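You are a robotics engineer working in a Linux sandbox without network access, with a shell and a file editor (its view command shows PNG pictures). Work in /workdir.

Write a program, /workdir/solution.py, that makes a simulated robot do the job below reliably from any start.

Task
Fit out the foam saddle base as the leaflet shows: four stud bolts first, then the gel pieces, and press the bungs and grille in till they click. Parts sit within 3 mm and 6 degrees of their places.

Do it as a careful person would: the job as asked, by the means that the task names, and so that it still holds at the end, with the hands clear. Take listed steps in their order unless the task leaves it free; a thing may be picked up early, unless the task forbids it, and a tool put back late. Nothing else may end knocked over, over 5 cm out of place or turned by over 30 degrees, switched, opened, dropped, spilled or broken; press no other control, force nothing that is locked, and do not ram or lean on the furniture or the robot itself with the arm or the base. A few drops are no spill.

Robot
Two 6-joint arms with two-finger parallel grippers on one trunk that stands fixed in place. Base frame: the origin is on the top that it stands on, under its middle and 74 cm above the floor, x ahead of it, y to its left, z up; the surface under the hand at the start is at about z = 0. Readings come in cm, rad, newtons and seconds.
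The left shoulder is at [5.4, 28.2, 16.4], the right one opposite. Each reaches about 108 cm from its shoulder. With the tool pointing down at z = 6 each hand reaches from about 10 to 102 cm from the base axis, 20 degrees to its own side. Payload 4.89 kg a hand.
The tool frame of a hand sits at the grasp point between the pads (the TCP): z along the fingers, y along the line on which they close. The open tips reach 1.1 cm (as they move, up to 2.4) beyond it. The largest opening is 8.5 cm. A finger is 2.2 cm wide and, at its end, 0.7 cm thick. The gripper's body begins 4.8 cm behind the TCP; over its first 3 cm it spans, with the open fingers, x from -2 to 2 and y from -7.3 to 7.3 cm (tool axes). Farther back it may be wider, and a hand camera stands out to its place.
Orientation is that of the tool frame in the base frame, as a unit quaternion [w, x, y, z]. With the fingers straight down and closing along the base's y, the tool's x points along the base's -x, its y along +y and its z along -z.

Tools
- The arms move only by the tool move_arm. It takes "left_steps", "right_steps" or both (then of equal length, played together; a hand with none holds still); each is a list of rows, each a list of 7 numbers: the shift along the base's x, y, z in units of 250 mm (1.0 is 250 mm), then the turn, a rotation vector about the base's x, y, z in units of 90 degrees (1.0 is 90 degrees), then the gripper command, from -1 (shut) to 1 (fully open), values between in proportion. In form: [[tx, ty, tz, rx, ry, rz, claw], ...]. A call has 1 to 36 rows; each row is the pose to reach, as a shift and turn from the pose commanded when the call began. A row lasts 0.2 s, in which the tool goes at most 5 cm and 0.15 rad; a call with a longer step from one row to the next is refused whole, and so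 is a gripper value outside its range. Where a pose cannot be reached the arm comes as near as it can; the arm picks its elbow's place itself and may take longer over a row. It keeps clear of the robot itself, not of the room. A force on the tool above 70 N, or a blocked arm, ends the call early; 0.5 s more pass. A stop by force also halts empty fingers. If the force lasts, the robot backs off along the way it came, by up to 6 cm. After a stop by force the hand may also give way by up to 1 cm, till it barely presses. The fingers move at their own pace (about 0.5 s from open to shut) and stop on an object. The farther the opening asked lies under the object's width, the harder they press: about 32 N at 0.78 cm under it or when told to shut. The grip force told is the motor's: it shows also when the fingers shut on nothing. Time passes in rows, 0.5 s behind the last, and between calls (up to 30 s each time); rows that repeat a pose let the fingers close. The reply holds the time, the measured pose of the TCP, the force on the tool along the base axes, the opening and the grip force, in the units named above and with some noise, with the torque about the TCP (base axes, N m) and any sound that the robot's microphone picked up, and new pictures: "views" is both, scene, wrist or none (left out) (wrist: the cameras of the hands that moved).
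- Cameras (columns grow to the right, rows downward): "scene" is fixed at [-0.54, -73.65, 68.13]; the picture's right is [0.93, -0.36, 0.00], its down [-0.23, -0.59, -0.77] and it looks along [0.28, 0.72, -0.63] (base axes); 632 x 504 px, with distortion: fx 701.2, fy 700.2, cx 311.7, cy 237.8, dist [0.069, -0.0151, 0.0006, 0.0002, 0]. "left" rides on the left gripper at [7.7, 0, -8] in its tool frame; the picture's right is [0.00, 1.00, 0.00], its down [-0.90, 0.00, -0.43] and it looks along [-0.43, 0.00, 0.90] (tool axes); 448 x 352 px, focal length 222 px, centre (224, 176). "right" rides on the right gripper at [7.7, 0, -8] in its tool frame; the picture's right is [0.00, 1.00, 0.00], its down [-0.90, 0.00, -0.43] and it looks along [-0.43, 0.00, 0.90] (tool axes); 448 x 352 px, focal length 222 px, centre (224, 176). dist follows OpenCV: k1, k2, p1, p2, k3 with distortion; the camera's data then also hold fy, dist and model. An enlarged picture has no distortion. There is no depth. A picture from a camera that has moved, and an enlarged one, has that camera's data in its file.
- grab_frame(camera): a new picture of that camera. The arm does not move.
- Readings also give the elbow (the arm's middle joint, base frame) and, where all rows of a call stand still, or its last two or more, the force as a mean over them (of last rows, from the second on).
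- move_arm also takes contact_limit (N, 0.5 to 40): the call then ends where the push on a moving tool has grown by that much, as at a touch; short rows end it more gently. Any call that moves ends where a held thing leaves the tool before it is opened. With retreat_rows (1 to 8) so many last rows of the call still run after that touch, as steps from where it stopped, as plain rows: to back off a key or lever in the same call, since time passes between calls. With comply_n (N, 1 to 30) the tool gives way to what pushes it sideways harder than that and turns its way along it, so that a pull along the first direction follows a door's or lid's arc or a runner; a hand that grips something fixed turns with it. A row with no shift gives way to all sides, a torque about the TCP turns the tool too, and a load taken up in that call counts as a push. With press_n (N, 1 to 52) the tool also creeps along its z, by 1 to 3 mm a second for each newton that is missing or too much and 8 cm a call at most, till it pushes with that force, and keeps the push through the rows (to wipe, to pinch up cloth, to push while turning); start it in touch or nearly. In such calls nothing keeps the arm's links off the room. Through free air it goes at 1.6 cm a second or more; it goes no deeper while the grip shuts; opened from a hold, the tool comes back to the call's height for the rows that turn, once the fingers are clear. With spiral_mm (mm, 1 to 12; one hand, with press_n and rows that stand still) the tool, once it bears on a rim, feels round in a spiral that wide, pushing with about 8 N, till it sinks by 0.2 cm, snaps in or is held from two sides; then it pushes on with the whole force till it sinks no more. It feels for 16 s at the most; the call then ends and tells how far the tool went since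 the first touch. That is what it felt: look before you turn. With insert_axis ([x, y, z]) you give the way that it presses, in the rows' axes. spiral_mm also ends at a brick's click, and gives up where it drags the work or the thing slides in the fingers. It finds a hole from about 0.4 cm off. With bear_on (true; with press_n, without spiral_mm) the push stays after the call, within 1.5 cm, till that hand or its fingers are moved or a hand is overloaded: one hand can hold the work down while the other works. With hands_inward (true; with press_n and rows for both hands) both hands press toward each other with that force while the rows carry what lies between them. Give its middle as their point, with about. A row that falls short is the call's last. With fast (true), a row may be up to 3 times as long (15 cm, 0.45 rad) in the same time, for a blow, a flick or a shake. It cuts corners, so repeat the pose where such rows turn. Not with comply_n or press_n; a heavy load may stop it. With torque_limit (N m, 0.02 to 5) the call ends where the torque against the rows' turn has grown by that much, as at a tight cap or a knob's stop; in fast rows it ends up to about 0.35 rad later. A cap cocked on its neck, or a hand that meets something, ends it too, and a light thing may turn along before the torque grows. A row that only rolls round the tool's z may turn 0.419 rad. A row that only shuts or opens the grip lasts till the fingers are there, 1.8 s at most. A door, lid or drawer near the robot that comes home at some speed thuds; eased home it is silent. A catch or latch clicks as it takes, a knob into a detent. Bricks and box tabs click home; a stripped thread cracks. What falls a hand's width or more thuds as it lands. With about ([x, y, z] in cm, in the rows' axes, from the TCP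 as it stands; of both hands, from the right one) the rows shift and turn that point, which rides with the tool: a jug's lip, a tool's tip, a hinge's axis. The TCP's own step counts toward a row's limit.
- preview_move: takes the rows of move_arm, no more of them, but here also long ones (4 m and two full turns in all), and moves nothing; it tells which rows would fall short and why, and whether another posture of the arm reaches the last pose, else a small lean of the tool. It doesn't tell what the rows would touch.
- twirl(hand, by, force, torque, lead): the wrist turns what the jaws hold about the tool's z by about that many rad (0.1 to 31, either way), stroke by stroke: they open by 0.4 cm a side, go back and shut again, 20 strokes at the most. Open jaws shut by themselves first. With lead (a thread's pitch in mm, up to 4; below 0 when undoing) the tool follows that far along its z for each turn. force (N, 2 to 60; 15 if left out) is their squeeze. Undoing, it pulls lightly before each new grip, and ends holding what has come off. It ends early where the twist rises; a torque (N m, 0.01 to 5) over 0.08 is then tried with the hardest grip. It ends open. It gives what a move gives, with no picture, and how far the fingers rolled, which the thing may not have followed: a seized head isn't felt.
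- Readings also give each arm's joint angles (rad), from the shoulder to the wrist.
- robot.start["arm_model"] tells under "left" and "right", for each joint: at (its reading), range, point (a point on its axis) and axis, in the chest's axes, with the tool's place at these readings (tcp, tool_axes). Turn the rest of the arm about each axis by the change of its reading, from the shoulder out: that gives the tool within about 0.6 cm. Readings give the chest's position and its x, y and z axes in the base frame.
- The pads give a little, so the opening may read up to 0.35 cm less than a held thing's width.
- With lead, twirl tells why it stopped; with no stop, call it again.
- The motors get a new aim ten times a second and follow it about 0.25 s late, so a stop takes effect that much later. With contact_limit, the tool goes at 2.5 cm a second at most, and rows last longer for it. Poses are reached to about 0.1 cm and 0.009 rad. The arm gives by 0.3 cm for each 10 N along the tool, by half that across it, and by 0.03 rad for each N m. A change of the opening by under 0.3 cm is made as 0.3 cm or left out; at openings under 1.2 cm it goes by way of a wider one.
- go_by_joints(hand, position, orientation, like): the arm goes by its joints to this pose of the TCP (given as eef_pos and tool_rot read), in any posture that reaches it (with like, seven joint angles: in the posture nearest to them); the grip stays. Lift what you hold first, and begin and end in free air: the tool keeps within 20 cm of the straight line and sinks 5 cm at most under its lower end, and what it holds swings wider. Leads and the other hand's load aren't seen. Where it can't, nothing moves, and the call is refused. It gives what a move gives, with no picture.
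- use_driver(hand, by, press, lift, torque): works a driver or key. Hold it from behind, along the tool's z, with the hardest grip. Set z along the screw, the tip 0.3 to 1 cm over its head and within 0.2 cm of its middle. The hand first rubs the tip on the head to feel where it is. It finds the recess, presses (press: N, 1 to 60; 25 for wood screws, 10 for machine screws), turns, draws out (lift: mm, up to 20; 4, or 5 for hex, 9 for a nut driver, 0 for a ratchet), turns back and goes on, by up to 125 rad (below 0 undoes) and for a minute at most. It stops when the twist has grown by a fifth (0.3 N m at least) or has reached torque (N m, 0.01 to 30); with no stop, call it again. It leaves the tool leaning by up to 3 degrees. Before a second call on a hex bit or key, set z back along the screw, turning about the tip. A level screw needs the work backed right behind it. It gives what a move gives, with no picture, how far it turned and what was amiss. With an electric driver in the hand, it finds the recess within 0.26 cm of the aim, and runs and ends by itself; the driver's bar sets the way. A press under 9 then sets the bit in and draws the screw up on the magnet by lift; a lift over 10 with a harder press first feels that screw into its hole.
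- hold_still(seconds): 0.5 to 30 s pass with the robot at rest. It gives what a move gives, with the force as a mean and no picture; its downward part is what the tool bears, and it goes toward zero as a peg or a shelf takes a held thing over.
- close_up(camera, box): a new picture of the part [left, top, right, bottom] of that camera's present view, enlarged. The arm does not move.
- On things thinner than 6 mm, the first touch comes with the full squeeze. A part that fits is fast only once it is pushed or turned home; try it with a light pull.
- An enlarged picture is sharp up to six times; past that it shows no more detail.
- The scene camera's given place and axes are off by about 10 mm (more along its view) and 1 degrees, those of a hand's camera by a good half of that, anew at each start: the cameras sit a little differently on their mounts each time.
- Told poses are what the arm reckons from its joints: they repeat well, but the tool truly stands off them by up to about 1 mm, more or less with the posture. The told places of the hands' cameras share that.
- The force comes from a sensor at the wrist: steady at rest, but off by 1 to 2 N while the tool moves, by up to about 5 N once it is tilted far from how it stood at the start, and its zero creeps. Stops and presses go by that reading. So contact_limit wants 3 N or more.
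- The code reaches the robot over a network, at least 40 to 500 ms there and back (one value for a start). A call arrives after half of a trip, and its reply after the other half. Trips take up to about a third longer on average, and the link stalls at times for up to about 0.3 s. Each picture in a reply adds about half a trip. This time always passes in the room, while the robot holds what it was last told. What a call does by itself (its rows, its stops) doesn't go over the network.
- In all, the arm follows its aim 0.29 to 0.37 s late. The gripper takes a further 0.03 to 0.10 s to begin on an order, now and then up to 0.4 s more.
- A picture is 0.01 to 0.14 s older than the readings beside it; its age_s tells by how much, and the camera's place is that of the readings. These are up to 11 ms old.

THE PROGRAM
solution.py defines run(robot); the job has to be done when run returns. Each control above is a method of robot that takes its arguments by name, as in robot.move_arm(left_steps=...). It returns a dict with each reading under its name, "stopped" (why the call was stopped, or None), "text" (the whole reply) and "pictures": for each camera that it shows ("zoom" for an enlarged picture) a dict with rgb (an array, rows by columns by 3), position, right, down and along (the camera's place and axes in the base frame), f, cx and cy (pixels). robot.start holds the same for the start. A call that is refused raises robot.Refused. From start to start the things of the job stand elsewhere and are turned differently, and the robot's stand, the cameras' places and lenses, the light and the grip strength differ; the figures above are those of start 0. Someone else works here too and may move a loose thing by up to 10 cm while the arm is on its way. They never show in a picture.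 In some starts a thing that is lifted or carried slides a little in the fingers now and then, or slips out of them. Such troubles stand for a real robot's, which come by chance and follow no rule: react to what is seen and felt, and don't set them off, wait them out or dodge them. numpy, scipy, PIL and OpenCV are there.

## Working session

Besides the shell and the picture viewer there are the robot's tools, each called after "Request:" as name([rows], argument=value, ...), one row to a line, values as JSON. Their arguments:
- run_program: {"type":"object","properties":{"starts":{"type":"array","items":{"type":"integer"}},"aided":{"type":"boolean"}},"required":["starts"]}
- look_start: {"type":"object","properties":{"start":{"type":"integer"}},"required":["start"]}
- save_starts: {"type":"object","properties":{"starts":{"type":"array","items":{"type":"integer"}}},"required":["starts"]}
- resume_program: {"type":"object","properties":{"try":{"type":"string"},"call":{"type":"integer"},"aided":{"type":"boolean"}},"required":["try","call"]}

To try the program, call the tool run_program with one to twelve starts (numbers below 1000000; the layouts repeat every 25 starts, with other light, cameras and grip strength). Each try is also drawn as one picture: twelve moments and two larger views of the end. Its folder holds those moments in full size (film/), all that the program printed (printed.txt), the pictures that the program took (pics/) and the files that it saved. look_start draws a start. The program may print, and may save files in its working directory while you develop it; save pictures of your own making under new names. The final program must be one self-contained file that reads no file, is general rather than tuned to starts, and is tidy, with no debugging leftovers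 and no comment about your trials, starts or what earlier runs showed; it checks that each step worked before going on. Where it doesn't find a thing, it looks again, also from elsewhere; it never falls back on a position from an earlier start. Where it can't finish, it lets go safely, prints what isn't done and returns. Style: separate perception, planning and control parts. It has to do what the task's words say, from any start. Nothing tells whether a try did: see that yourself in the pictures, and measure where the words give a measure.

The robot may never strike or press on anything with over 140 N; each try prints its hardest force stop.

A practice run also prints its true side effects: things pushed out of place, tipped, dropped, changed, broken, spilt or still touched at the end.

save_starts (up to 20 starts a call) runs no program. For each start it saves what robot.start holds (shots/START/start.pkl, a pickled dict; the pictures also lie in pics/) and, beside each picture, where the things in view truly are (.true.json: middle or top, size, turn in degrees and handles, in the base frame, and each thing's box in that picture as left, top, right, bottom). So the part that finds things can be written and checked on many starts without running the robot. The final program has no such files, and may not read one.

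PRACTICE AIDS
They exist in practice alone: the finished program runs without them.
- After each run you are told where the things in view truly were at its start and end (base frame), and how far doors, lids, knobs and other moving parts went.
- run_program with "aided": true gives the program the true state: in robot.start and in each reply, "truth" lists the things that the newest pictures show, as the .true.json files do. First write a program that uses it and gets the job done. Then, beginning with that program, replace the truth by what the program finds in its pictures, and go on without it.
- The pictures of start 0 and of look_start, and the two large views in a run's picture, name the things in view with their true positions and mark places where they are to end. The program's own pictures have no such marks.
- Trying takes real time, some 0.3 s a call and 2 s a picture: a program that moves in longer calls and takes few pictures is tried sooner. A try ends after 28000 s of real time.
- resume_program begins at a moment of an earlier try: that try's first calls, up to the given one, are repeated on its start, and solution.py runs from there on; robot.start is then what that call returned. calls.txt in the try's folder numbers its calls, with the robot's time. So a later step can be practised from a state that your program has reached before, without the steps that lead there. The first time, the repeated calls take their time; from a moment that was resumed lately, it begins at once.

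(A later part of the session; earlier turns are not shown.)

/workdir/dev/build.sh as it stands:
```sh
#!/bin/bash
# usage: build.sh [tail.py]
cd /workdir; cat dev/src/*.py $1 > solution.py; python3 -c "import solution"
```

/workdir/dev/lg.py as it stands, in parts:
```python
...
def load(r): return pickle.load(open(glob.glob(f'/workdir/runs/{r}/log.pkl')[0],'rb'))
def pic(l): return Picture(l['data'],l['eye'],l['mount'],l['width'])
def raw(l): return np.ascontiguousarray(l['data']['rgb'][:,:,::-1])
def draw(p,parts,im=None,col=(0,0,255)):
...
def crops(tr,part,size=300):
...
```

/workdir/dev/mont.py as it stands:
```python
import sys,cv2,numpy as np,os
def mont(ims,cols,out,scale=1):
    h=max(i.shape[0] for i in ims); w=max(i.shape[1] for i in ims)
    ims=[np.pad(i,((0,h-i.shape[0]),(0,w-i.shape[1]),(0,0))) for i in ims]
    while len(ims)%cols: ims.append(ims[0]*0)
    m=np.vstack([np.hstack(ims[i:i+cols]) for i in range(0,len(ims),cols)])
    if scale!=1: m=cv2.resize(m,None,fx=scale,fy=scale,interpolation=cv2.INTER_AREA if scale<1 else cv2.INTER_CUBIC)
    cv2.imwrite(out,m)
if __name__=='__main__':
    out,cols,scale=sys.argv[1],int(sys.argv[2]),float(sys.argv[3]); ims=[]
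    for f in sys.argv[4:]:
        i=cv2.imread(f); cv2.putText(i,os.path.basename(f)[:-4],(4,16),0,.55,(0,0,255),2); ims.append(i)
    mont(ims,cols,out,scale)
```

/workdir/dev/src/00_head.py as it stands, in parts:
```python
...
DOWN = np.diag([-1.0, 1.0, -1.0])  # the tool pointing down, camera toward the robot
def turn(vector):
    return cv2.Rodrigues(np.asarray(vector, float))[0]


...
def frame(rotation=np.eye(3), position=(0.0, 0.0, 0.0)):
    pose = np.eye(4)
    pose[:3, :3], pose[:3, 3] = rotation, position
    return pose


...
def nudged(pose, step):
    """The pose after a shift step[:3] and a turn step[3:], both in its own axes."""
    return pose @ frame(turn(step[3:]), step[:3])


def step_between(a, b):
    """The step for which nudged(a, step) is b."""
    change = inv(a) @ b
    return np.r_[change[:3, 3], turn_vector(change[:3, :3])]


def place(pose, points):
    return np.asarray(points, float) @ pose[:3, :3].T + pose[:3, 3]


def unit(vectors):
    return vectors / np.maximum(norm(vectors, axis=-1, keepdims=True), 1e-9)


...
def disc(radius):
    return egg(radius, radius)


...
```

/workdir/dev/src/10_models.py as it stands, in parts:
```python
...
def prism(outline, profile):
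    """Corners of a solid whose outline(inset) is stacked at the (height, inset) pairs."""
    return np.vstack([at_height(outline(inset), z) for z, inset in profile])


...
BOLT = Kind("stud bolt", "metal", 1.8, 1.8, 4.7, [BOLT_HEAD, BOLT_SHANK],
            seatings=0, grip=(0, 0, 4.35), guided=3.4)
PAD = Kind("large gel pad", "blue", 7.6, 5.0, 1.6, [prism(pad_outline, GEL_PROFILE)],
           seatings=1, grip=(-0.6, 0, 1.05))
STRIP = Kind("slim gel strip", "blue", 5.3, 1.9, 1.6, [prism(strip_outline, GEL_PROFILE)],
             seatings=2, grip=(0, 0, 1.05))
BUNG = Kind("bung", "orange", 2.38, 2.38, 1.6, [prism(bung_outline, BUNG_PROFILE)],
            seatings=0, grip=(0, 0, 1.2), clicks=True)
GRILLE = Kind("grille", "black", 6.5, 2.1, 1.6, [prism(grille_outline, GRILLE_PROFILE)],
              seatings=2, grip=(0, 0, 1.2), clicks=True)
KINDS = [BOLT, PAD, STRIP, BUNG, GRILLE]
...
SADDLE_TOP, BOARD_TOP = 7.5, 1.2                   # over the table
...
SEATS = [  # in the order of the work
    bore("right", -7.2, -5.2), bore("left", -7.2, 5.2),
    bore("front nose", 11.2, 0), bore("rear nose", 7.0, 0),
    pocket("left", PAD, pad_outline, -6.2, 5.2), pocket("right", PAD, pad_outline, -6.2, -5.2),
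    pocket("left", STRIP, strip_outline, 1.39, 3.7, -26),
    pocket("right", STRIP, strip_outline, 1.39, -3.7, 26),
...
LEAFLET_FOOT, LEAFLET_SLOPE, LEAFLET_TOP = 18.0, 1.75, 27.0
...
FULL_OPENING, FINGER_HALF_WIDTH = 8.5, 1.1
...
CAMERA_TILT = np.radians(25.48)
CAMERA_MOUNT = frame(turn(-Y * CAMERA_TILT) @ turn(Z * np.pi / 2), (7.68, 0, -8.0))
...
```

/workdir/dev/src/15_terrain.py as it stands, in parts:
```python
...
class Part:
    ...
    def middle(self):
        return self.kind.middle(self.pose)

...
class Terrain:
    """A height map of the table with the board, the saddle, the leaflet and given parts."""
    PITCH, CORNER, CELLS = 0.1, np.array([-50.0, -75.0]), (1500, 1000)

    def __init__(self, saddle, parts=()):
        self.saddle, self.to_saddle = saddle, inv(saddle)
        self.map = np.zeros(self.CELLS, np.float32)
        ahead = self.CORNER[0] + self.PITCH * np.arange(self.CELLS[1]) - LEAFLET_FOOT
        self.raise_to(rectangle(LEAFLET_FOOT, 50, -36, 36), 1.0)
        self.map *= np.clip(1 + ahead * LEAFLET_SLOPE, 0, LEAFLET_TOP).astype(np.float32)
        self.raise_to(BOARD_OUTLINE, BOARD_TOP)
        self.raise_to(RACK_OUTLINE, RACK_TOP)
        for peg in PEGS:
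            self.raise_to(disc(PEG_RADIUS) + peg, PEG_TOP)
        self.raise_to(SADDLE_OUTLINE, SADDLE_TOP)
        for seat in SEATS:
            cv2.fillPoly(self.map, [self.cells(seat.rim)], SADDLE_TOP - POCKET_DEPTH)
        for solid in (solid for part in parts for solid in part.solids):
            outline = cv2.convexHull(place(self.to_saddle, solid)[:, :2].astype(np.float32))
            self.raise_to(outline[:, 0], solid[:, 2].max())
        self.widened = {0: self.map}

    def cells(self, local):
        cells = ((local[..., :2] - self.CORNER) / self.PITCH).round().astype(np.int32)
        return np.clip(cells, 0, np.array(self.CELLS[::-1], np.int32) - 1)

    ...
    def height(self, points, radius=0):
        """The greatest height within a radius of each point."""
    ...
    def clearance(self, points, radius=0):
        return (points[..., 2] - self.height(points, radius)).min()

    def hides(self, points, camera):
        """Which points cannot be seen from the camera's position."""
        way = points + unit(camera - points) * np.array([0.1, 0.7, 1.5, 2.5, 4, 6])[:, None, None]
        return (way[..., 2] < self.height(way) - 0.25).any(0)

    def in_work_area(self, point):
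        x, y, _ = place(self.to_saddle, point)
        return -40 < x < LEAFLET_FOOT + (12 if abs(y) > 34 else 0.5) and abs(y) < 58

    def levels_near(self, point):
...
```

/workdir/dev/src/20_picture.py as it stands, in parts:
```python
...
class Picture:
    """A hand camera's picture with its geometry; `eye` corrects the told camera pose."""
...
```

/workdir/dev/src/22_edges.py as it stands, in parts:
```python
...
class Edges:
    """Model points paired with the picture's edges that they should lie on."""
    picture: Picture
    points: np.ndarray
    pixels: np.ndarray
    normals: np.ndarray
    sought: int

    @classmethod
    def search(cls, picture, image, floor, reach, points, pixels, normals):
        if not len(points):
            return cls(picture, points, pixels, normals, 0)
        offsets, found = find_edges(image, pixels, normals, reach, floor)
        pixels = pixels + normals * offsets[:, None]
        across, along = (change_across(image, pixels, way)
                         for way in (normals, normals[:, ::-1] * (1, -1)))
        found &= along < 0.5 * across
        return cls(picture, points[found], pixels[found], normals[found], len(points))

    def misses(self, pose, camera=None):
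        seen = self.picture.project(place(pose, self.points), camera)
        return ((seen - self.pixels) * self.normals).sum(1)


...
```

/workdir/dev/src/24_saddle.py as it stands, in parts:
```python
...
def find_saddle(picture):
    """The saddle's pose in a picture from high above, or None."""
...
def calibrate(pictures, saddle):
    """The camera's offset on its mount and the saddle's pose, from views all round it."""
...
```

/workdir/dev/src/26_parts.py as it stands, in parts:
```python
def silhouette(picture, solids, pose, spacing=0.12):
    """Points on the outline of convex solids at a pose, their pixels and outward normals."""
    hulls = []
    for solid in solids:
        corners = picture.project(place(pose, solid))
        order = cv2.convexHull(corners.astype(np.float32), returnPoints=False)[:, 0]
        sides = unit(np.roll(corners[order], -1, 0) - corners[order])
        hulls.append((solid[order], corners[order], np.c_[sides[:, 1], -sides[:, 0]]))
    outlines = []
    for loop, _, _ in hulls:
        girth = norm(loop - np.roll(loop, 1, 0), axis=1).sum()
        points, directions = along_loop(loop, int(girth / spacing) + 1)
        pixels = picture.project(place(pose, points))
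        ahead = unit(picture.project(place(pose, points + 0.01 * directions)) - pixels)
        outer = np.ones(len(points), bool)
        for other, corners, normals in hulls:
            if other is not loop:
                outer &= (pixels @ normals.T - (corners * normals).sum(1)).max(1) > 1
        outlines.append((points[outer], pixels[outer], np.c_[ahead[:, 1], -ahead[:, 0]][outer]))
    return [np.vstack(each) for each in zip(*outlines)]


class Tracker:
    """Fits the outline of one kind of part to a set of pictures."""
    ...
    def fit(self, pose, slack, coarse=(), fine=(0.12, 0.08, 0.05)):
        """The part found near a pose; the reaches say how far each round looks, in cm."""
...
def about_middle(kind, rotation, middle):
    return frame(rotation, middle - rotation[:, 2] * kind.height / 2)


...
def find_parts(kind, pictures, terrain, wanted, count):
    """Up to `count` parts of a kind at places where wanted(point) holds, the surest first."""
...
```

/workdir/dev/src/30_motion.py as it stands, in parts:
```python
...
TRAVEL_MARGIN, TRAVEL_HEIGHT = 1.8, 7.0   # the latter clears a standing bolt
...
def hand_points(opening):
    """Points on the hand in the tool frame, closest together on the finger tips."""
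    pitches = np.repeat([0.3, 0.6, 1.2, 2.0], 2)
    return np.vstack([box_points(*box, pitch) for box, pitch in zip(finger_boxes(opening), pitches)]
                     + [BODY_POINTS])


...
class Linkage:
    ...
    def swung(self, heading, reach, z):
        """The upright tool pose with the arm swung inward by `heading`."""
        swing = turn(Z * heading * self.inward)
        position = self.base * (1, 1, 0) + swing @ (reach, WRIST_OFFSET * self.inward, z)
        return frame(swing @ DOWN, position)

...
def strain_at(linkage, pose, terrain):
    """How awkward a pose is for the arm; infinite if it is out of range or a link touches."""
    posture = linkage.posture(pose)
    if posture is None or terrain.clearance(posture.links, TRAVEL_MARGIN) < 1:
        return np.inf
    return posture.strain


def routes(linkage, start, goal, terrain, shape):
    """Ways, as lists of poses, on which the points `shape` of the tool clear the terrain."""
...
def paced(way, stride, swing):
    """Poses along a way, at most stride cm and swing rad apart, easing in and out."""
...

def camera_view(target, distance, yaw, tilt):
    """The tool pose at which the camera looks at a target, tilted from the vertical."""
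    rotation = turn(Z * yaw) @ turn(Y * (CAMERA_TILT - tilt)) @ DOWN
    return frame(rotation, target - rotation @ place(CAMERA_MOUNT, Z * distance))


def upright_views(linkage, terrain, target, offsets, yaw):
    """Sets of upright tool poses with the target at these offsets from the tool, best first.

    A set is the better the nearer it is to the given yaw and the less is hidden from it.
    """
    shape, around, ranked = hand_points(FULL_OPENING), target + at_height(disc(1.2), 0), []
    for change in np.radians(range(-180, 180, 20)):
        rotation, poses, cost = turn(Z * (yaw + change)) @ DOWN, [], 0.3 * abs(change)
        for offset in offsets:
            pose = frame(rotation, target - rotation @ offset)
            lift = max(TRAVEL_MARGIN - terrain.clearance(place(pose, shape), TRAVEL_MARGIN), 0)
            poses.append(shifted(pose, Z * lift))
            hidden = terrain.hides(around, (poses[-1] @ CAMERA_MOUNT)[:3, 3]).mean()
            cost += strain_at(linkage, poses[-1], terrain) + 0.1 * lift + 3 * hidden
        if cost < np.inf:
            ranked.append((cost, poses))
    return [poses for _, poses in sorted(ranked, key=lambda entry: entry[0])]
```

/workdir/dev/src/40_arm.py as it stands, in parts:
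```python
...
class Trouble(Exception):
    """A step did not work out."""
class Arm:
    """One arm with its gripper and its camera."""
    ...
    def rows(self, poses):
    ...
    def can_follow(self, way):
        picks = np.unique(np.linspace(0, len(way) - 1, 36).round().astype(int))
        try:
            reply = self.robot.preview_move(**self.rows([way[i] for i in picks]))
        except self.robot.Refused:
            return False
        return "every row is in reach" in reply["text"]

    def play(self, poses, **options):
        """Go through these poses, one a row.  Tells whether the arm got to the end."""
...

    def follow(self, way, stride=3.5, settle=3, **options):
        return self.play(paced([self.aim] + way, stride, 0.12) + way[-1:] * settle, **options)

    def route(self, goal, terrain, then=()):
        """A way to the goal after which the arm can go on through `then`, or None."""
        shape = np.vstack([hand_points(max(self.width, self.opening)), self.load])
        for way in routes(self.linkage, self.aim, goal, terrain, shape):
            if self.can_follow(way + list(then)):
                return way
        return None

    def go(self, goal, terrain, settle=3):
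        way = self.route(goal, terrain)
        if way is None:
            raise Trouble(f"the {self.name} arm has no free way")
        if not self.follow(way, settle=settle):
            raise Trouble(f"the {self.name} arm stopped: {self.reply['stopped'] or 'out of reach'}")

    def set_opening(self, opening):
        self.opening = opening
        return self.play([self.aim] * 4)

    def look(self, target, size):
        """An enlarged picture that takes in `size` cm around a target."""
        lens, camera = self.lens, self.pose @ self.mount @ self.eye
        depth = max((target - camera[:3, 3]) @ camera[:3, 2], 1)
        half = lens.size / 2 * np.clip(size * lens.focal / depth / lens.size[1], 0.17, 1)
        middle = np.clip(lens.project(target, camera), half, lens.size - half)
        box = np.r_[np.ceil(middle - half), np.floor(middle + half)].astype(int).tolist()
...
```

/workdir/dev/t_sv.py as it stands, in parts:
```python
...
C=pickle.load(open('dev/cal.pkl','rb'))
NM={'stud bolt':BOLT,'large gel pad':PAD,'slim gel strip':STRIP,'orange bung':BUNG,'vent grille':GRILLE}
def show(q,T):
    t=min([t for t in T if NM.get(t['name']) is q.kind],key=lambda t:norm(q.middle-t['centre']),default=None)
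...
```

View /workdir/view/a.png

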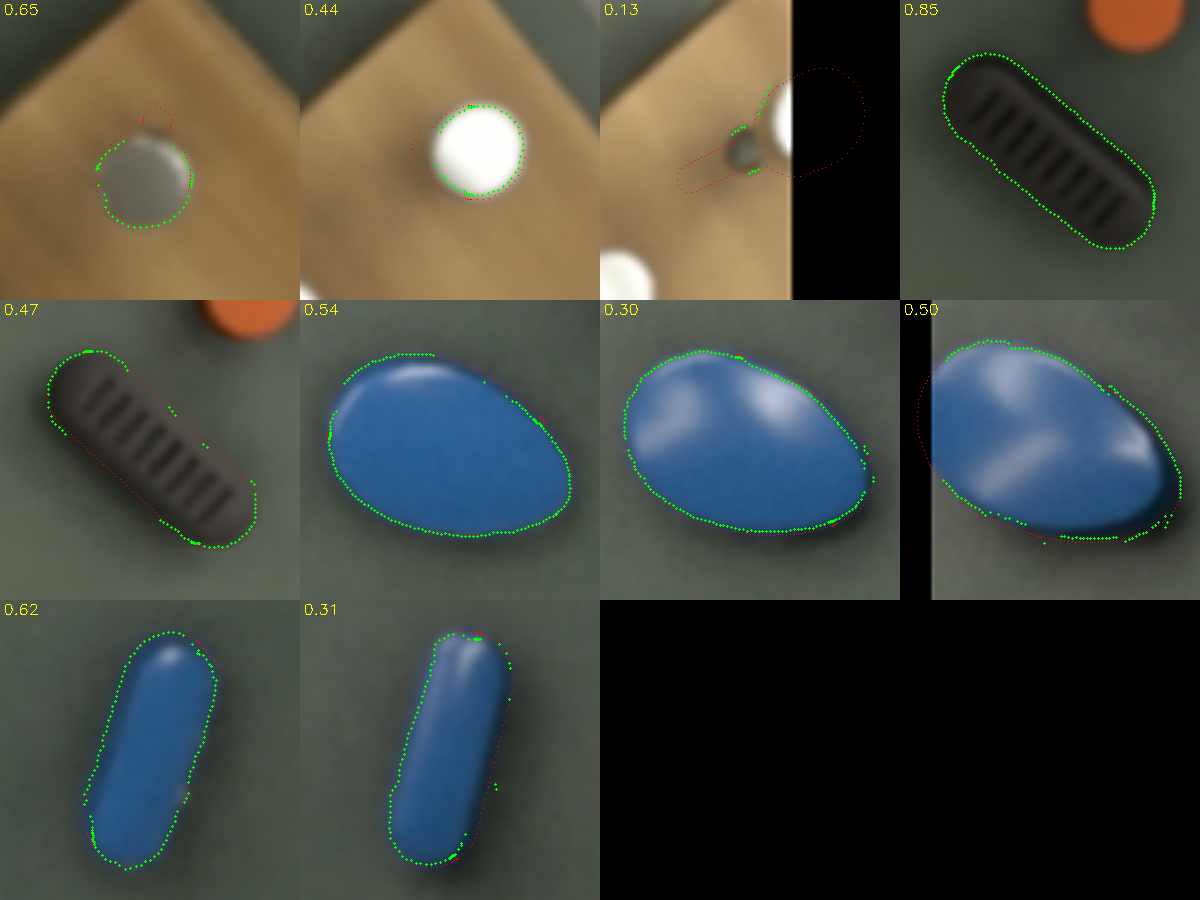

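```bash
cd /workdir && python3 - <<'EOF'
p='/workdir/dev/src/40_arm.py'; s=open(p).read()
a=s.index("    def follow("); b=s.index("    def set_opening")
s=s[:a]+'''    def follow(self, way, stride=3.5, settle=3, **options):
        return self.play(paced([self.aim] + way, stride, 0.12) + way[-1:] * settle, **options)

    def travel(self, way, stride=3.5):
        """Follow a way through free air, and bring the aim in step with where that ends."""
        if not self.follow(way, stride):
            raise Trouble(f"the {self.name} arm: {self.reply['stopped'] or 'out of reach'}")
        drift = step_between(self.aim, self.pose)
        small = norm(drift[:3]) < 0.12 and norm(drift[3:]) < 0.006
        self.aim = nudged(self.aim, drift * (0.3 if small else 1))

    def route(self, goal, terrain, then=()):
        """A way to the goal after which the arm can go on through `then`, or None."""
        shape = np.vstack([hand_points(self.width), hand_points(self.opening), self.load])
        for way in routes(self.linkage, self.aim, goal, terrain, shape):
            if self.can_follow(way + list(then)):
                return way
        return None

    def go(self, goals, terrain):
        """Go to the first of these poses to which there is a free way."""
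        for goal in goals:
            way = strain_at(self.linkage, goal, terrain) < np.inf and self.route(goal, terrain)
            if way:
                return self.travel(way)
        raise Trouble(f"the {self.name} arm has no free way")

'''+s[b:]
open(p,'w').write(s)

p='/workdir/dev/src/30_motion.py'; s=open(p).read()
a=s.index("def camera_view"); b=s.index("def upright_views")
s=s[:a]+'''def camera_views(terrain, target, distance, yaw, tilt):
    """Tool poses that aim the camera at a target: as asked (in degrees), then others."""
    shape = hand_points(FULL_OPENING)
    for swerve, (farther, lower) in product((0, 30, -30, 70, -70), ((0, 0), (8, 10), (18, 20))):
        rotation = (turn(Z * np.radians(yaw + swerve))
                    @ turn(Y * (CAMERA_TILT - np.radians(tilt + lower))) @ DOWN)
        pose = frame(rotation, target - rotation @ place(CAMERA_MOUNT, Z * (distance + farther)))
        if terrain.clearance(place(pose, shape), TRAVEL_MARGIN) > TRAVEL_MARGIN:
            yield pose


'''+s[b:]
open(p,'w').write(s)

p='/workdir/dev/src/15_terrain.py'; s=open(p).read()
s=s.replace('''    def cells(''','''    @classmethod
    def unseen(cls):
        """The table before it has been looked at: the leaflet might stand anywhere."""
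        terrain = cls(np.eye(4))
        terrain.map[:] = LEAFLET_TOP
        return terrain

    def cells(''')
open(p,'w').write(s)
EOF
cat > dev/spy.py <<'EOF'
import pickle, time
np.set_printoptions(precision=2,suppress=True,linewidth=170)
NM={'stud bolt':BOLT,'large gel pad':PAD,'slim gel strip':STRIP,'orange bung':BUNG,'vent grille':GRILLE}
LOG=[]; TR={}
class Spy:
    def __init__(s,r): s.r=r; s.start=r.start; s.Refused=r.Refused; s.t=0
    def __getattr__(s,n):
        def f(**k):
            r=getattr(s.r,n)(**k); s.last=r; s.t=r.get('time_s',s.t)
            for t in r.get('truth') or []: TR[(t['name'],tuple(t['centre']))]=t
            return r
        return f
_look=Arm.look
def look(a,target,size,tag=None,**k):
    import sys
    p=_look(a,target,size); d=dict(a.robot.last['pictures']['zoom']); d['png']=cv2.imencode('.png',d.pop('rgb'))[1]; p.index=len(LOG)
    LOG.append(dict(tag=tag or sys._getframe(1).f_code.co_name,data=d,eye=a.eye,mount=a.mount,width=a.width,hand=a.name,target=target,t=a.robot.t,truth=a.robot.last.get('truth'),**k)); return p
Arm.look=look
EOF
cat > dev/tail_b.py <<'EOF'
def run(robot):
    try: run2(Spy(robot))
    finally: pickle.dump(LOG,open('log.pkl','wb'))
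def run2(robot):
    arms={n:Arm(robot,n) for n in('left','right')}
    ter=Terrain.unseen()
    def park(a): a.go([a.linkage.swung(np.radians(-80),44,32)],ter)
    park(arms['left'])
    for n in('right','left'):
        a=arms[n]; s=a.linkage.inward
        a.go(camera_views(ter,np.array([30,2,SADDLE_TOP]),42,30*s,8),ter)
        sad=find_saddle(look(a,np.array([30,2,0.]),200,'over')); ter=Terrain(sad); P=[]
        for yaw,tilt,d in [(-50,25,27),(20,0,25),(20,40,27),(110,20,27),(60,15,42)]:
            a.go(camera_views(ter,sad[:3,3],d,yaw*s,tilt),ter); P.append(look(a,sad[:3,3],22,'cal'))
        a.eye,sad=calibrate(P,sad); ter=Terrain(sad)
        for x,y in[(10,15),(10,35),(-6,35),(-6,15),(-22,15),(-22,35)]:
            q=place(sad,(x,y*s,-6))
            try: a.go(camera_views(ter,q,34,(70 if x>-10 else 110)*s,20 if y>20 else 5),ter); look(a,q,27,'survey',saddle=sad)
            except Trouble as e: print(x,y,e)
        for t in list(TR.values()):
            if t['name'] in NM and (t['centre'][1]-sad[1,3])*s>0:
                k=NM[t['name']]; m=np.array(t['centre'])
                for V in upright_views(a.linkage,ter,m,[(6,3,10),(-1.5,0,9)],s*np.random.uniform(0,2))[:8]:
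                    if a.route(V[0],ter,V[1:]):
                        for v in V: a.go([v],ter); look(a,m,max(k.length,k.height)+3,'close',thing=t,saddle=sad)
                        break
                else: print('no view',t['name'],m)
        park(a)
EOF
sed -i 's/cat dev\/src\/\*.py $1/cat dev\/src\/*.py $@/' dev/build.sh; dev/build.sh dev/spy.py dev/tail_b.py
python3 - <<'EOF'
p='/workdir/dev/lg.py'; s=open(p).read()
s=s.replace("def pic(l): return","def dec(l):\n    return l['data'] if 'rgb' in l['data'] else dict(l['data'],rgb=cv2.imdecode(l['data']['png'],1))\ndef pic(l): return").replace("Picture(l['data']","Picture(dec(l)").replace("np.ascontiguousarray(l['data']['rgb']","np.ascontiguousarray(dec(l)['rgb']")
s+="NM={'stud bolt':BOLT,'large gel pad':PAD,'slim gel strip':STRIP,'orange bung':BUNG,'vent grille':GRILLE}\n"
open(p,'w').write(s)
EOF
df -h /workdir | tail -1
```

```text
/dev/vda        252G  1.7G   80G   3% /
```

Request:
run_program(starts=[1,5,7,13,17,23,43,59], aided=true)

```text
start 1: the program ran to its end; ended at 244 s after 565 calls; force stops 0; side effects: none; picture: runs/011_start1/film.png
truly, at the start (base frame, cm): stud bolt middle [14.0, 24.0, 3.6], turned -90.0 degrees; stud bolt middle [19.0, 24.0, 3.6], turned -90.0 degrees; large gel pad middle [5.3, -14.2, 0.8], turned -174.0 degrees; large gel pad middle [5.6, -23.6, 0.8], turned 84.0 degrees; slim gel strip middle [30.8, -15.3, 2.0], turned -141.0 degrees; slim gel strip middle [28.9, -24.3, 2.0], turned -170.0 degrees; orange bung middle [26.5, 22.0, 2.0], turned -90.0 degrees; orange bung middle [29.0, 34.4, 2.0], turned -115.0 degrees; vent grille middle [35.0, 22.0, 2.0], turned -75.0 degrees; gel leaflet middle [53.0, 5.0, 13.3], turned -90.0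 degrees; foam saddle base middle [26.2, 5.0, 5.2], turned -90.0 degrees; gel work board middle [25.5, 5.0, 2.3], turned -90.0 degrees
truly, at the end (base frame, cm): stud bolt middle [14.0, 24.0, 3.6], turned -90.0 degrees; stud bolt middle [14.0, 29.0, 3.6], turned -90.0 degrees; stud bolt middle [19.0, 24.0, 3.6], turned -90.0 degrees; stud bolt middle [19.0, 29.0, 3.6], turned -90.0 degrees; large gel pad middle [5.3, -14.2, 0.8], turned -174.0 degrees; large gel pad middle [5.6, -23.6, 0.8], turned 84.0 degrees; slim gel strip middle [30.8, -15.3, 2.0], turned -141.0 degrees; slim gel strip middle [28.9, -24.3, 2.0], turned -170.0 degrees; orange bung middle [26.5, 22.0, 2.0], turned -90.0 degrees; orange bung middle [29.0, 34.4, 2.0], turned -115.0 degrees; vent grille middle [35.0, 22.0, 2.0], turned -75.0 degrees; yellow cloth middle [27.6, 53.2, 1.8], its own corners [[16.0, 49.4, 0.1], [25.1, 52.7, 0.1], [39.4, 62.6, 0.1], [28.7, 48.6, 5.5]], 21% lying open
no view stud bolt [19.  24.   3.6]
no view orange bung [29.  34.4  2. ]
no view stud bolt [14.  29.   3.6]
no view stud bolt [19.  29.   3.6]

start 5: the program ran to its end; ended at 192 s after 339 calls; force stops 0; side effects: none; picture: runs/011_start5/film.png
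truly, at the start (base frame, cm): stud bolt middle [19.6, 8.8, 3.6], turned -5.0 degrees; stud bolt middle [12.9, 19.1, 2.4], turned -123.0 degrees; stud bolt middle [24.0, 14.0, 3.6], turned -90.0 degrees; stud bolt middle [24.0, 19.0, 3.6], turned -90.0 degrees; large gel pad middle [30.6, -37.9, 1.5], turned 137.0 degrees; large gel pad middle [10.5, -27.8, 0.8], turned 168.0 degrees; slim gel strip middle [43.5, -21.0, 2.0], turned 137.0 degrees; slim gel strip middle [32.0, -27.0, 2.0], turned -102.0 degrees; orange bung middle [31.5, 12.0, 2.0], turned -90.0 degrees; orange bung middle [34.7, 22.6, 2.0], turned 108.0 degrees; vent grille middle [40.0, 12.0, 2.0], turned -75.0 degrees; gel leaflet middle [58.0, -5.0, 13.3], turned -90.0 degrees; foam saddle base middle [31.2, -5.0, 5.2], turned -90.0 degrees
truly, at the end (base frame, cm): stud bolt middle [19.6, 8.8, 3.6], turned -5.0 degrees; stud bolt middle [12.9, 19.1, 2.4], turned -123.0 degrees; stud bolt middle [24.0, 14.0, 3.6], turned -90.0 degrees; stud bolt middle [24.0, 19.0, 3.6], turned -90.0 degrees; large gel pad middle [30.6, -37.9, 1.5], turned 137.0 degrees; large gel pad middle [10.5, -27.8, 0.8], turned 168.0 degrees; slim gel strip middle [43.5, -21.0, 2.0], turned 137.0 degrees; slim gel strip middle [32.0, -27.0, 2.0], turned -102.0 degrees; orange bung middle [31.5, 12.0, 2.0], turned -90.0 degrees; orange bung middle [34.7, 22.6, 2.0], turned 108.0 degrees; vent grille middle [40.0, 12.0, 2.0], turned -75.0 degrees
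no view large gel pad [ 30.6 -37.9   1.5]
no view large gel pad [ 10.5 -27.8   0.8]

start 7: the program ran to its end; ended at 189 s after 346 calls; force stops 0; side effects: none; picture: runs/011_start7/film.png
truly, at the start (base frame, cm): stud bolt middle [19.0, 19.0, 3.6], turned -90.0 degrees; stud bolt middle [10.1, 24.9, 2.4], turned -10.0 degrees; stud bolt middle [24.0, 19.0, 3.6], turned -90.0 degrees; stud bolt middle [24.0, 24.0, 3.6], turned -90.0 degrees; large gel pad middle [12.0, -10.4, 0.8], turned -177.0 degrees; large gel pad middle [26.1, -35.0, 0.8], turned -155.0 degrees; slim gel strip middle [42.3, -19.2, 2.0], turned 27.0 degrees; slim gel strip middle [32.0, -22.0, 2.0], turned -102.0 degrees; orange bung middle [31.5, 17.0, 2.0], turned -90.0 degrees; orange bung middle [31.5, 26.9, 2.0], turned -76.0 degrees; vent grille middle [40.0, 17.0, 2.0], turned -75.0 degrees; gel leaflet middle [58.0, 1.5, 13.3], turned -91.0 degrees; foam saddle base middle [31.2, 0.0, 5.2], turned -90.0 degrees; yellow cloth middle [32.6, 48.2, 1.8], its own corners [[21.0, 44.4, 0.1], [30.1, 47.7, 0.1], [44.4, 57.6, 0.1], [33.7, 43.6, 5.5]], 21% lying open; gel work board middle [30.5, 0.0, 2.3], turned -90.0 degrees
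truly, at the end (base frame, cm): stud bolt middle [19.0, 19.0, 3.6], turned -90.0 degrees; stud bolt middle [10.1, 24.9, 2.4], turned -10.0 degrees; stud bolt middle [24.0, 19.0, 3.6], turned -90.0 degrees; stud bolt middle [24.0, 24.0, 3.6], turned -90.0 degrees; large gel pad middle [12.0, -10.4, 0.8], turned -177.0 degrees; large gel pad middle [26.1, -35.0, 0.8], turned -155.0 degrees; slim gel strip middle [42.3, -19.2, 2.0], turned 27.0 degrees; slim gel strip middle [32.0, -22.0, 2.0], turned -102.0 degrees; orange bung middle [31.5, 17.0, 2.0], turned -90.0 degrees; orange bung middle [31.5, 26.9, 2.0], turned -76.0 degrees; vent grille middle [40.0, 17.0, 2.0], turned -75.0 degrees
no view large gel pad [ 26.1 -35.    0.8]

start 13: the program ran to its end; ended at 244 s after 292 calls; force stops 0; side effects: none; picture: runs/011_start13/film.png
truly, at the start (base frame, cm): stud bolt middle [24.0, 19.0, 3.6], turned -90.0 degrees; stud bolt middle [19.2, 23.5, 1.4], turned -95.0 degrees; stud bolt middle [29.0, 19.0, 3.6], turned -90.0 degrees; stud bolt middle [29.0, 24.0, 3.6], turned -90.0 degrees; large gel pad middle [25.5, -17.0, 2.0], turned -70.0 degrees; large gel pad middle [29.3, -31.7, 1.8], turned -78.0 degrees; slim gel strip middle [42.1, -16.2, 2.0], turned -156.0 degrees; slim gel strip middle [37.0, -22.0, 2.0], turned -102.0 degrees; orange bung middle [36.5, 17.0, 2.0], turned -90.0 degrees; orange bung middle [47.8, 27.5, 2.0], turned 97.0 degrees; vent grille middle [40.9, 18.5, 2.0], turned -173.0 degrees; foam saddle base middle [36.2, 0.0, 5.2], turned -90.0 degrees; yellow cloth middle [37.6, 48.2, 1.8], its own corners [[26.0, 44.4, 0.1], [35.1, 47.7, 0.1], [49.4, 57.6, 0.1], [38.7, 43.6, 5.5]], 21% lying open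; gel leaflet middle [63.3, 11.4, 13.3], turned -91.0 degrees; gel work board middle [35.5, 0.0, 2.3], turned -90.0 degrees
truly, at the end (base frame, cm): stud bolt middle [24.0, 19.0, 3.6], turned -90.0 degrees; stud bolt middle [19.2, 23.5, 1.4], turned -95.0 degrees; stud bolt middle [29.0, 19.0, 3.6], turned -90.0 degrees; stud bolt middle [29.0, 24.0, 3.6], turned -90.0 degrees; large gel pad middle [25.5, -17.0, 2.0], turned -70.0 degrees; slim gel strip middle [42.1, -16.2, 2.0], turned -156.0 degrees; slim gel strip middle [37.0, -22.0, 2.0], turned -102.0 degrees; orange bung middle [36.5, 17.0, 2.0], turned -90.0 degrees; orange bung middle [47.8, 27.5, 2.0], turned 97.0 degrees; vent grille middle [40.9, 18.5, 2.0], turned -173.0 degrees
no view large gel pad [ 29.3 -31.7   1.8]

start 17: the program ran to its end; ended at 210 s after 390 calls; force stops 0; side effects: none; picture: runs/011_start17/film.png
truly, at the start (base frame, cm): stud bolt middle [20.1, 21.4, 3.6], turned -33.0 degrees; stud bolt middle [29.3, 15.5, 3.6], turned 164.0 degrees; stud bolt middle [29.0, 24.0, 3.6], turned -90.0 degrees; large gel pad middle [16.7, -9.3, 1.4], turned -56.0 degrees; large gel pad middle [25.6, -30.3, 2.0], turned -29.0 degrees; slim gel strip middle [38.0, -16.6, 2.0], turned -170.0 degrees; slim gel strip middle [37.0, -33.6, 1.0], turned -70.0 degrees; orange bung middle [36.5, 17.0, 2.0], turned -90.0 degrees; orange bung middle [38.7, 23.8, 2.0], turned -161.0 degrees; vent grille middle [45.0, 17.0, 2.0], turned -75.0 degrees; gel leaflet middle [63.0, 0.0, 13.3], turned -90.0 degrees; foam saddle base middle [36.2, 0.0, 5.2], turned -90.0 degrees; gel work board middle [35.5, 0.0, 2.3], turned -90.0 degrees; yellow cloth middle [37.6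, 48.2, 1.8], its own corners [[26.0, 44.4, 0.1], [35.1, 47.7, 0.1], [49.4, 57.6, 0.1], [38.7, 43.6, 5.5]], 21% lying open
truly, at the end (base frame, cm): stud bolt middle [20.1, 21.4, 3.6], turned -33.0 degrees; stud bolt middle [14.8, 26.9, 2.4], turned -144.0 degrees; stud bolt middle [29.3, 15.5, 3.6], turned 164.0 degrees; stud bolt middle [29.0, 24.0, 3.6], turned -90.0 degrees; large gel pad middle [16.7, -9.3, 1.4], turned -56.0 degrees; large gel pad middle [25.6, -30.3, 2.0], turned -29.0 degrees; slim gel strip middle [38.0, -16.6, 2.0], turned -170.0 degrees; slim gel strip middle [37.0, -33.6, 1.0], turned -70.0 degrees; orange bung middle [36.5, 17.0, 2.0], turned -90.0 degrees; orange bung middle [38.7, 23.8, 2.0], turned -161.0 degrees; vent grille middle [45.0, 17.0, 2.0], turned -75.0 degrees
no view stud bolt [14.8 26.9  2.4]
no view large gel pad [ 25.6 -30.3   2. ]

start 23: the program ran to its end; ended at 308 s after 295 calls; force stops 0; side effects: none; picture: runs/011_start23/film.png
truly, at the start (base frame, cm): stud bolt middle [15.7, 17.5, 3.6], turned -4.0 degrees; stud bolt middle [12.1, 21.0, 0.6], turned 93.0 degrees; stud bolt middle [23.7, 16.1, 3.6], turned 91.0 degrees; stud bolt middle [24.0, 24.0, 3.6], turned -90.0 degrees; large gel pad middle [14.2, -18.1, 2.0], turned 99.0 degrees; large gel pad middle [24.2, -27.3, 2.0], turned -3.0 degrees; slim gel strip middle [34.6, -16.1, 2.0], turned -20.0 degrees; slim gel strip middle [32.1, -27.3, 2.0], turned 75.0 degrees; orange bung middle [31.5, 17.0, 2.0], turned -90.0 degrees; orange bung middle [38.9, 27.5, 2.0], turned 28.0 degrees; vent grille middle [40.0, 17.0, 2.0], turned -75.0 degrees; gel leaflet middle [58.7, -0.7, 13.3], turned -89.0 degrees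; yellow cloth middle [32.6, 48.2, 1.8], its own corners [[21.0, 44.4, 0.1], [30.1, 47.7, 0.1], [44.4, 57.7, 0.1], [33.6, 43.6, 5.5]], 21% lying open; foam saddle base middle [31.2, 0.0, 5.2], turned -90.0 degrees; gel work board middle [30.5, 0.0, 2.3], turned -90.0 degrees
truly, at the end (base frame, cm): slim gel strip middle [34.6, -16.1, 2.0], turned -20.0 degrees; slim gel strip middle [32.1, -27.3, 2.0], turned 75.0 degrees; orange bung middle [31.5, 17.0, 2.0], turned -90.0 degrees; orange bung middle [38.9, 27.5, 2.0], turned 28.0 degrees; vent grille middle [40.0, 17.0, 2.0], turned -75.0 degrees
no view large gel pad [ 24.2 -27.3   2. ]

start 43: the program ran to its end; ended at 333 s after 429 calls; force stops 0; side effects: none; picture: runs/011_start43/film.png
truly, at the start (base frame, cm): stud bolt middle [19.0, 14.0, 3.6], turned -90.0 degrees; stud bolt middle [16.2, 20.5, 3.6], turned -26.0 degrees; stud bolt middle [24.0, 14.0, 3.6], turned -90.0 degrees; stud bolt middle [24.0, 19.0, 3.6], turned -90.0 degrees; large gel pad middle [23.8, -23.6, 2.0], turned -169.0 degrees; large gel pad middle [10.2, -29.2, 0.8], turned -169.0 degrees; slim gel strip middle [35.3, -20.1, 2.0], turned 151.0 degrees; slim gel strip middle [31.0, -37.8, 1.5], turned -17.0 degrees; orange bung middle [31.5, 12.0, 2.0], turned -90.0 degrees; orange bung middle [34.1, 22.2, 2.0], turned -65.0 degrees; vent grille middle [44.0, 10.4, 2.0], turned -160.0 degrees; gel leaflet middle [58.0, 1.2, 13.3], turned -90.0 degrees; yellow cloth middle [32.6, 43.2, 1.8], its own corners [[21.0, 39.4, 0.1], [30.1, 42.7, 0.1], [44.4, 52.6, 0.1], [33.7, 38.6, 5.5]], 21% lying open; foam saddle base middle [31.2, -5.0, 5.2], turned -90.0 degrees; gel work board middle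 [30.5, -5.0, 2.3], turned -90.0 degrees
truly, at the end (base frame, cm): stud bolt middle [19.0, 14.0, 3.6], turned -90.0 degrees; stud bolt middle [16.2, 20.5, 3.6], turned -26.0 degrees; stud bolt middle [24.0, 14.0, 3.6], turned -90.0 degrees; stud bolt middle [24.0, 19.0, 3.6], turned -90.0 degrees; large gel pad middle [23.8, -23.6, 2.0], turned -169.0 degrees; large gel pad middle [10.2, -29.2, 0.8], turned -169.0 degrees; slim gel strip middle [35.3, -20.1, 2.0], turned 151.0 degrees; slim gel strip middle [31.0, -37.8, 1.5], turned -17.0 degrees; orange bung middle [31.5, 12.0, 2.0], turned -90.0 degrees; orange bung middle [34.1, 22.2, 2.0], turned -65.0 degrees; vent grille middle [44.0, 10.4, 2.0], turned -160.0 degrees
no view large gel pad [ 10.2 -29.2   0.8]
no view slim gel strip [ 31.  -37.8   1.5]

start 59: the program ran to its end; ended at 194 s after 363 calls; force stops 0; side effects: none; picture: runs/011_start59/film.png
truly, at the start (base frame, cm): stud bolt middle [24.5, 15.0, 3.6], turned -134.0 degrees; stud bolt middle [19.2, 24.8, 2.4], turned 171.0 degrees; stud bolt middle [30.9, 14.9, 3.6], turned -33.0 degrees; stud bolt middle [29.0, 24.0, 3.6], turned -90.0 degrees; large gel pad middle [20.0, -16.4, 2.0], turned 45.0 degrees; large gel pad middle [26.3, -35.1, 0.8], turned -165.0 degrees; slim gel strip middle [46.2, -15.0, 2.0], turned -147.0 degrees; slim gel strip middle [37.9, -32.3, 1.5], turned -44.0 degrees; orange bung middle [36.5, 17.0, 2.0], turned -90.0 degrees; orange bung middle [37.8, 24.8, 2.0], turned -139.0 degrees; vent grille middle [46.5, 14.3, 2.0], turned 92.0 degrees; gel leaflet middle [63.0, 0.0, 13.3], turned -90.0 degrees; foam saddle base middle [36.2, 0.0, 5.2], turned -90.0 degrees;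 gel work board middle [35.5, 0.0, 2.3], turned -90.0 degrees; yellow cloth middle [37.6, 48.2, 1.8], its own corners [[26.0, 44.4, 0.1], [35.1, 47.7, 0.1], [49.4, 57.6, 0.1], [38.7, 43.6, 5.5]], 21% lying open
truly, at the end (base frame, cm): stud bolt middle [19.2, 24.8, 2.4], turned 171.0 degrees; large gel pad middle [20.0, -16.4, 2.0], turned 45.0 degrees; large gel pad middle [26.3, -35.1, 0.8], turned -165.0 degrees; slim gel strip middle [37.9, -32.3, 1.5], turned -44.0 degrees; orange bung middle [36.5, 17.0, 2.0], turned -90.0 degrees; orange bung middle [37.8, 24.8, 2.0], turned -139.0 degrees; vent grille middle [46.5, 14.3, 2.0], turned 92.0 degrees
no view stud bolt [19.2 24.8  2.4]
no view large gel pad [ 26.3 -35.1   0.8]
```

```bash
cd /workdir && python3 -c "
import pickle,numpy as np
print([np.round(pickle.load(open(f'shots/{s}/start.pkl','rb'))['pictures']['scene']['position']).astype(int).tolist() for s in range(25)])"
cat > dev/tail_c.py <<'EOF'
def run(robot):
    arms={n:Arm(robot,n) for n in('left','right')}
    ter=Terrain.unseen(); a,o=arms['left'],arms['right']; rows={}; why=set()
    for pk in[(-120,44,32),(-160,44,32),(-160,33,62)]:
        o.go([o.linkage.swung(np.radians(pk[0]),*pk[1:])],ter)
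        R=turn(Z*-1.2)@DOWN
        a.go([frame(R,(20,-10,32))],ter)
        for y in range(-10,-46,-5):
            s=''
            for x in range(0,40,5):
                t=robot.preview_move(**a.rows([frame(R,(x,y,12)),frame(R,(x,y,2))]))['text']
                s+='.' if 'every row' in t else '#'
                if len(why)<5 and (x+y)%15==0: why.add(t[:230])
            rows[y]=rows.get(y,'')+'   '+s
    for y in rows: print(y,rows[y])
    print(why)
EOF
dev/build.sh dev/tail_c.py
```

```text
[[-1, -74, 68], [-10, 0, 82], [6, 7, 106], [-5, 103, 86], [11, 17, 101], [-1, 16, 103], [3, -1, 105], [1, -18, 112], [-7, 0, 98], [-1, -76, 66], [8, -77, 67], [8, 71, 72], [6, 82, 68], [-7, -36, 99], [6, 86, 64], [-5, -93, 87], [1, -67, 68], [7, -1, 110], [0, -4, 105], [2, -26, 104], [-17, 101, 84], [13, -71, 74], [4, 7, 111], [11, -69, 68], [7, -78, 68]]
```

Request:
run_program(starts=[0], aided=true)

```text
start 0: the program ran to its end; ended at 75 s after 205 calls; force stops 0; side effects: none; picture: runs/012_start0/film.png
truly, at the start (base frame, cm): stud bolt middle [24.2, 14.9, 3.6], turned -42.0 degrees; stud bolt middle [29.0, 19.0, 3.6], turned -90.0 degrees; stud bolt middle [29.0, 24.0, 3.6], turned -90.0 degrees; large gel pad middle [20.2, -18.3, 2.0], turned 19.0 degrees; large gel pad middle [33.0, -33.8, 1.4], turned -41.0 degrees; slim gel strip middle [44.8, -14.9, 2.0], turned 158.0 degrees; slim gel strip middle [36.8, -24.6, 2.0], turned 178.0 degrees; orange bung middle [36.5, 17.0, 2.0], turned -90.0 degrees; orange bung middle [34.1, 21.5, 2.0], turned -148.0 degrees; vent grille middle [45.0, 17.0, 2.0], turned -75.0 degrees; gel leaflet middle [63.0, 0.0, 13.3], turned -90.0 degrees; foam saddle base middle [36.2, 0.0,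 5.2], turned -90.0 degrees; gel work board middle [35.5, 0.0, 2.3], turned -90.0 degrees; yellow cloth middle [37.6, 48.2, 1.8], its own corners [[26.0, 44.4, 0.1], [35.1, 47.7, 0.1], [49.4, 57.6, 0.1], [38.7, 43.6, 5.5]], 21% lying open
truly, at the end (base frame, cm): stud bolt middle [24.2, 14.9, 3.6], turned -42.0 degrees; stud bolt middle [14.9, 23.8, 2.4], turned -122.0 degrees; stud bolt middle [29.0, 19.0, 3.6], turned -90.0 degrees; stud bolt middle [29.0, 24.0, 3.6], turned -90.0 degrees; large gel pad middle [20.2, -18.3, 2.0], turned 19.0 degrees; orange bung middle [36.5, 17.0, 2.0], turned -90.0 degrees; orange bung middle [34.1, 21.5, 2.0], turned -148.0 degrees; vent grille middle [45.0, 17.0, 2.0], turned -75.0 degrees; foam saddle base middle [36.2, 0.0, 5.2], turned -90.0 degrees; gel work board middle [35.5, 0.0, 2.3], turned -90.0 degrees
-10    ##......   ##......   ##......
-15    #.......   #.......   #.......
-20    ........   ........   ........
-25    ........   ........   ........
-30    .###....   .###....   .###....
-35    #####...   #####...   #####...
-40    #######.   #####...   #####...
-45    ########   #####..#   #####..#
{'left hand would fall short: row 1, 2 (row 1: the arm would meet the other arm; short by 2.3 cm and 0.0 rad; no clear posture reaches the last pose from here; it does with the tool turned by [-0.087, 0.244, 0.0] rad about the base ', "left hand would fall short: row 1, 2 (row 1: the arm would meet the robot's body; short by 1.5 cm and 0.0 rad; no clear posture reaches the last pose from here; it does with the tool turned by [-0.087, 0.244, 0.0] rad about the ba", 'every row is in reach', 'left hand would fall short: row 1, 2 (row 1: the arm would meet the other arm; short by 5.5 cm and 0.0 rad; no clear posture reaches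 the last pose from here)', "left hand would fall short: row 2 (row 2: the arm would meet the robot's body; short by 2.8 cm and 0.0 rad; no clear posture reaches the last pose from here; it does with the tool turned by [-0.244, 0.105, 0.0] rad about the base "}
```

```bash
cd /workdir
cat > dev/t2.py <<'EOF'
from lg import *
from multiprocessing import Pool
cv2.setNumThreads(1)
def desc(q,T):
    t=min([t for t in T if NM.get(t['name']) is q.kind],key=lambda t:norm(q.middle-t['centre']),default=None)
    tilt=np.degrees(np.arccos(q.pose[2,2].clip(-1,1)))
    if not(t and norm(q.middle-t['centre'])<2): return '%s FALSE%s %.0f q%.2f'%(q.kind.name[-4:],q.middle.round(),tilt,q.quality)
    e=norm(q.middle-t['centre']); s='%s q%.2f'%(q.kind.name[-4:],q.quality)
    if e>LIM[0] or abs(tilt-t['tilt'])>LIM[1]: s+='(e%.2f t%.0f/%d)'%(e,tilt,t['tilt'])
    return s
def close(r):
    ls=[l for l in load(r) if l['tag']=='close']; out=[]; t=time.time()
    for a,b in zip(ls[::2],ls[1::2]):
        th=a['thing']; F=find_parts(NM[th['name']],[pic(a),pic(b)],Terrain(a['saddle']),lambda p:norm((p-th['centre'])[:2])<3,1)
        out+=[desc(q,[th]) for q in F] or ['MISS '+th['name'][-4:]+str(th['centre'])]
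    return r+' %.0fs '%(time.time()-t)+', '.join(out)
def survey(r):
    L=load(r); out=[]; t=time.time(); T=[t for l in L for t in l['truth']]
    ls=[l for l in L if l['tag']=='survey']; P=[pic(l) for l in ls]; ter=Terrain(ls[0]['saddle'],[prism(lambda r:disc(r)+c,[(24,r)]) for c,r in(((6,42),8.5),((6,-42),8.5),((1,0),7))])
    for k in KINDS:
        n=sum(x.kind is k for x in SEATS); F=find_parts(k,P,ter,ter.in_work_area,n+EXTRA)
        out+=[desc(q,T) for q in F]+['MISS '+k.name]*(n-len(F))
    return r+' %.0fs '%(time.time()-t)+', '.join(out)
LIM=(.22,2.5) if sys.argv[1]=='close' else (.6,200); EXTRA=len(sys.argv)>2
if __name__=='__main__':
    for s in Pool(2).map(globals()[sys.argv[1]],['011_start%d'%s for s in(1,5,7,13,17,23,43,59)]): print(s)
EOF
python3 - <<'EOF'
p='/workdir/dev/src/15_terrain.py'; s=open(p).read()
s=s.replace("def __init__(self, saddle, parts=()):","def __init__(self, saddle, solids=()):").replace("for solid in (solid for part in parts for solid in part.solids):","for solid in solids:")
s=s.replace("the leaflet and given parts","the leaflet and given solids")
s=s.replace('''        way = points + unit(camera - points) * np.array([0.1, 0.7, 1.5, 2.5, 4, 6])[:, None, None]
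''','''        steps = np.array([0.1, 0.7, 1.5, 2.5, 4, 6, 9, 13])[:, None, None]
        way = points + unit(camera - points) * steps
''')
s=s.replace('''        return -40 < x < LEAFLET_FOOT + (12 if abs(y) > 34 else 0.5) and abs(y) < 58
''','''        return (-40 < x < LEAFLET_FOOT + (12 if abs(y) > 36 else 0.5) and abs(y) < 58
                and self.height(point) < SADDLE_TOP + 4)
''')
open(p,'w').write(s)
EOF
dev/build.sh; export OMP_NUM_THREADS=1 OPENBLAS_NUM_THREADS=1; time python3 dev/t2.py close
```

```text
011_start1 2s bolt q0.73, bung q0.88, ille q0.52(e0.36 t18/0),  pad q0.77,  pad q0.84, trip q0.89, trip q0.77
011_start5 10s bolt q0.74, bolt q0.58, bolt q0.59, bolt q0.63, bung q0.86, bung q0.82, MISS ille[40.0, 12.0, 2.0], trip q0.80, trip q0.79
011_start7 11s bolt q0.63, bolt q0.54, bolt q0.61, bolt q0.66, bung q0.89, bung q0.82, ille q0.56(e0.13 t105/0),  pad q0.76, trip q0.84, trip q0.90
011_start13 14s bolt q0.58, bolt q0.53, bolt q0.62, bolt q0.50, bung q0.90, bung q0.78, MISS ille[40.9, 18.5, 2.0],  pad q0.75, trip q0.75, trip q0.82
011_start17 10s bolt q0.59, bolt q0.62, bolt q0.50, bung q0.79, bung q0.80, ille q0.48(e0.12 t13/0),  pad q0.73, trip q0.83, trip q0.77(e0.32 t89/90)
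011_start23 10s bolt q0.54, bolt q0.71, bolt q0.77, bolt q0.68, bung q0.88, bung q0.89, ille q0.53(e0.09 t19/0),  pad q0.79, trip q0.87, trip q0.83
011_start43 6s bolt q0.65, bolt q0.48, bolt q0.64, bolt q0.65, bung q0.89, bung q0.81, MISS ille[44.0, 10.4, 2.0],  pad q0.80, trip q0.83
011_start59 4s bolt q0.70, bolt q0.64, bolt q0.59, bung q0.90, bung q0.81, ille q0.52(e0.46 t19/0),  pad q0.75, trip q0.84, trip q0.89
real	0m34.265s
user	0m50.975s
sys	0m0.296s
```

```bash
cd /workdir && cat > dev/t3.py <<'EOF'
from lg import *
ims=[]
for s in (1,5,7,13,17,23,43,59):
    ls=[l for l in load('011_start%d'%s) if l['tag']=='close']; n=0
    for a,b in zip(ls[::2],ls[1::2]):
        th=a['thing']; k=NM[th['name']]
        if k is GRILLE or (k is BOLT and (th['centre'][2]<3 or (s in(17,43) and n==1))):
            tr=Tracker(k,[pic(a),pic(b)],Terrain(a['saddle']))
            f=tr.fit(about_middle(k,turn(Z*np.radians(th['yaw']+90)),np.array(th['centre'])),(1,1,.01,.001,.001,.1),(.15,)) if not th['tilt'] else find_parts(k,tr.pictures,tr.terrain,lambda p:True,1)[0]
            ims+=crops(tr,f,220)
        n+=1
mont(ims,6,'view/a.png')
EOF
python3 dev/t3.py
```

```text
(no output)
```

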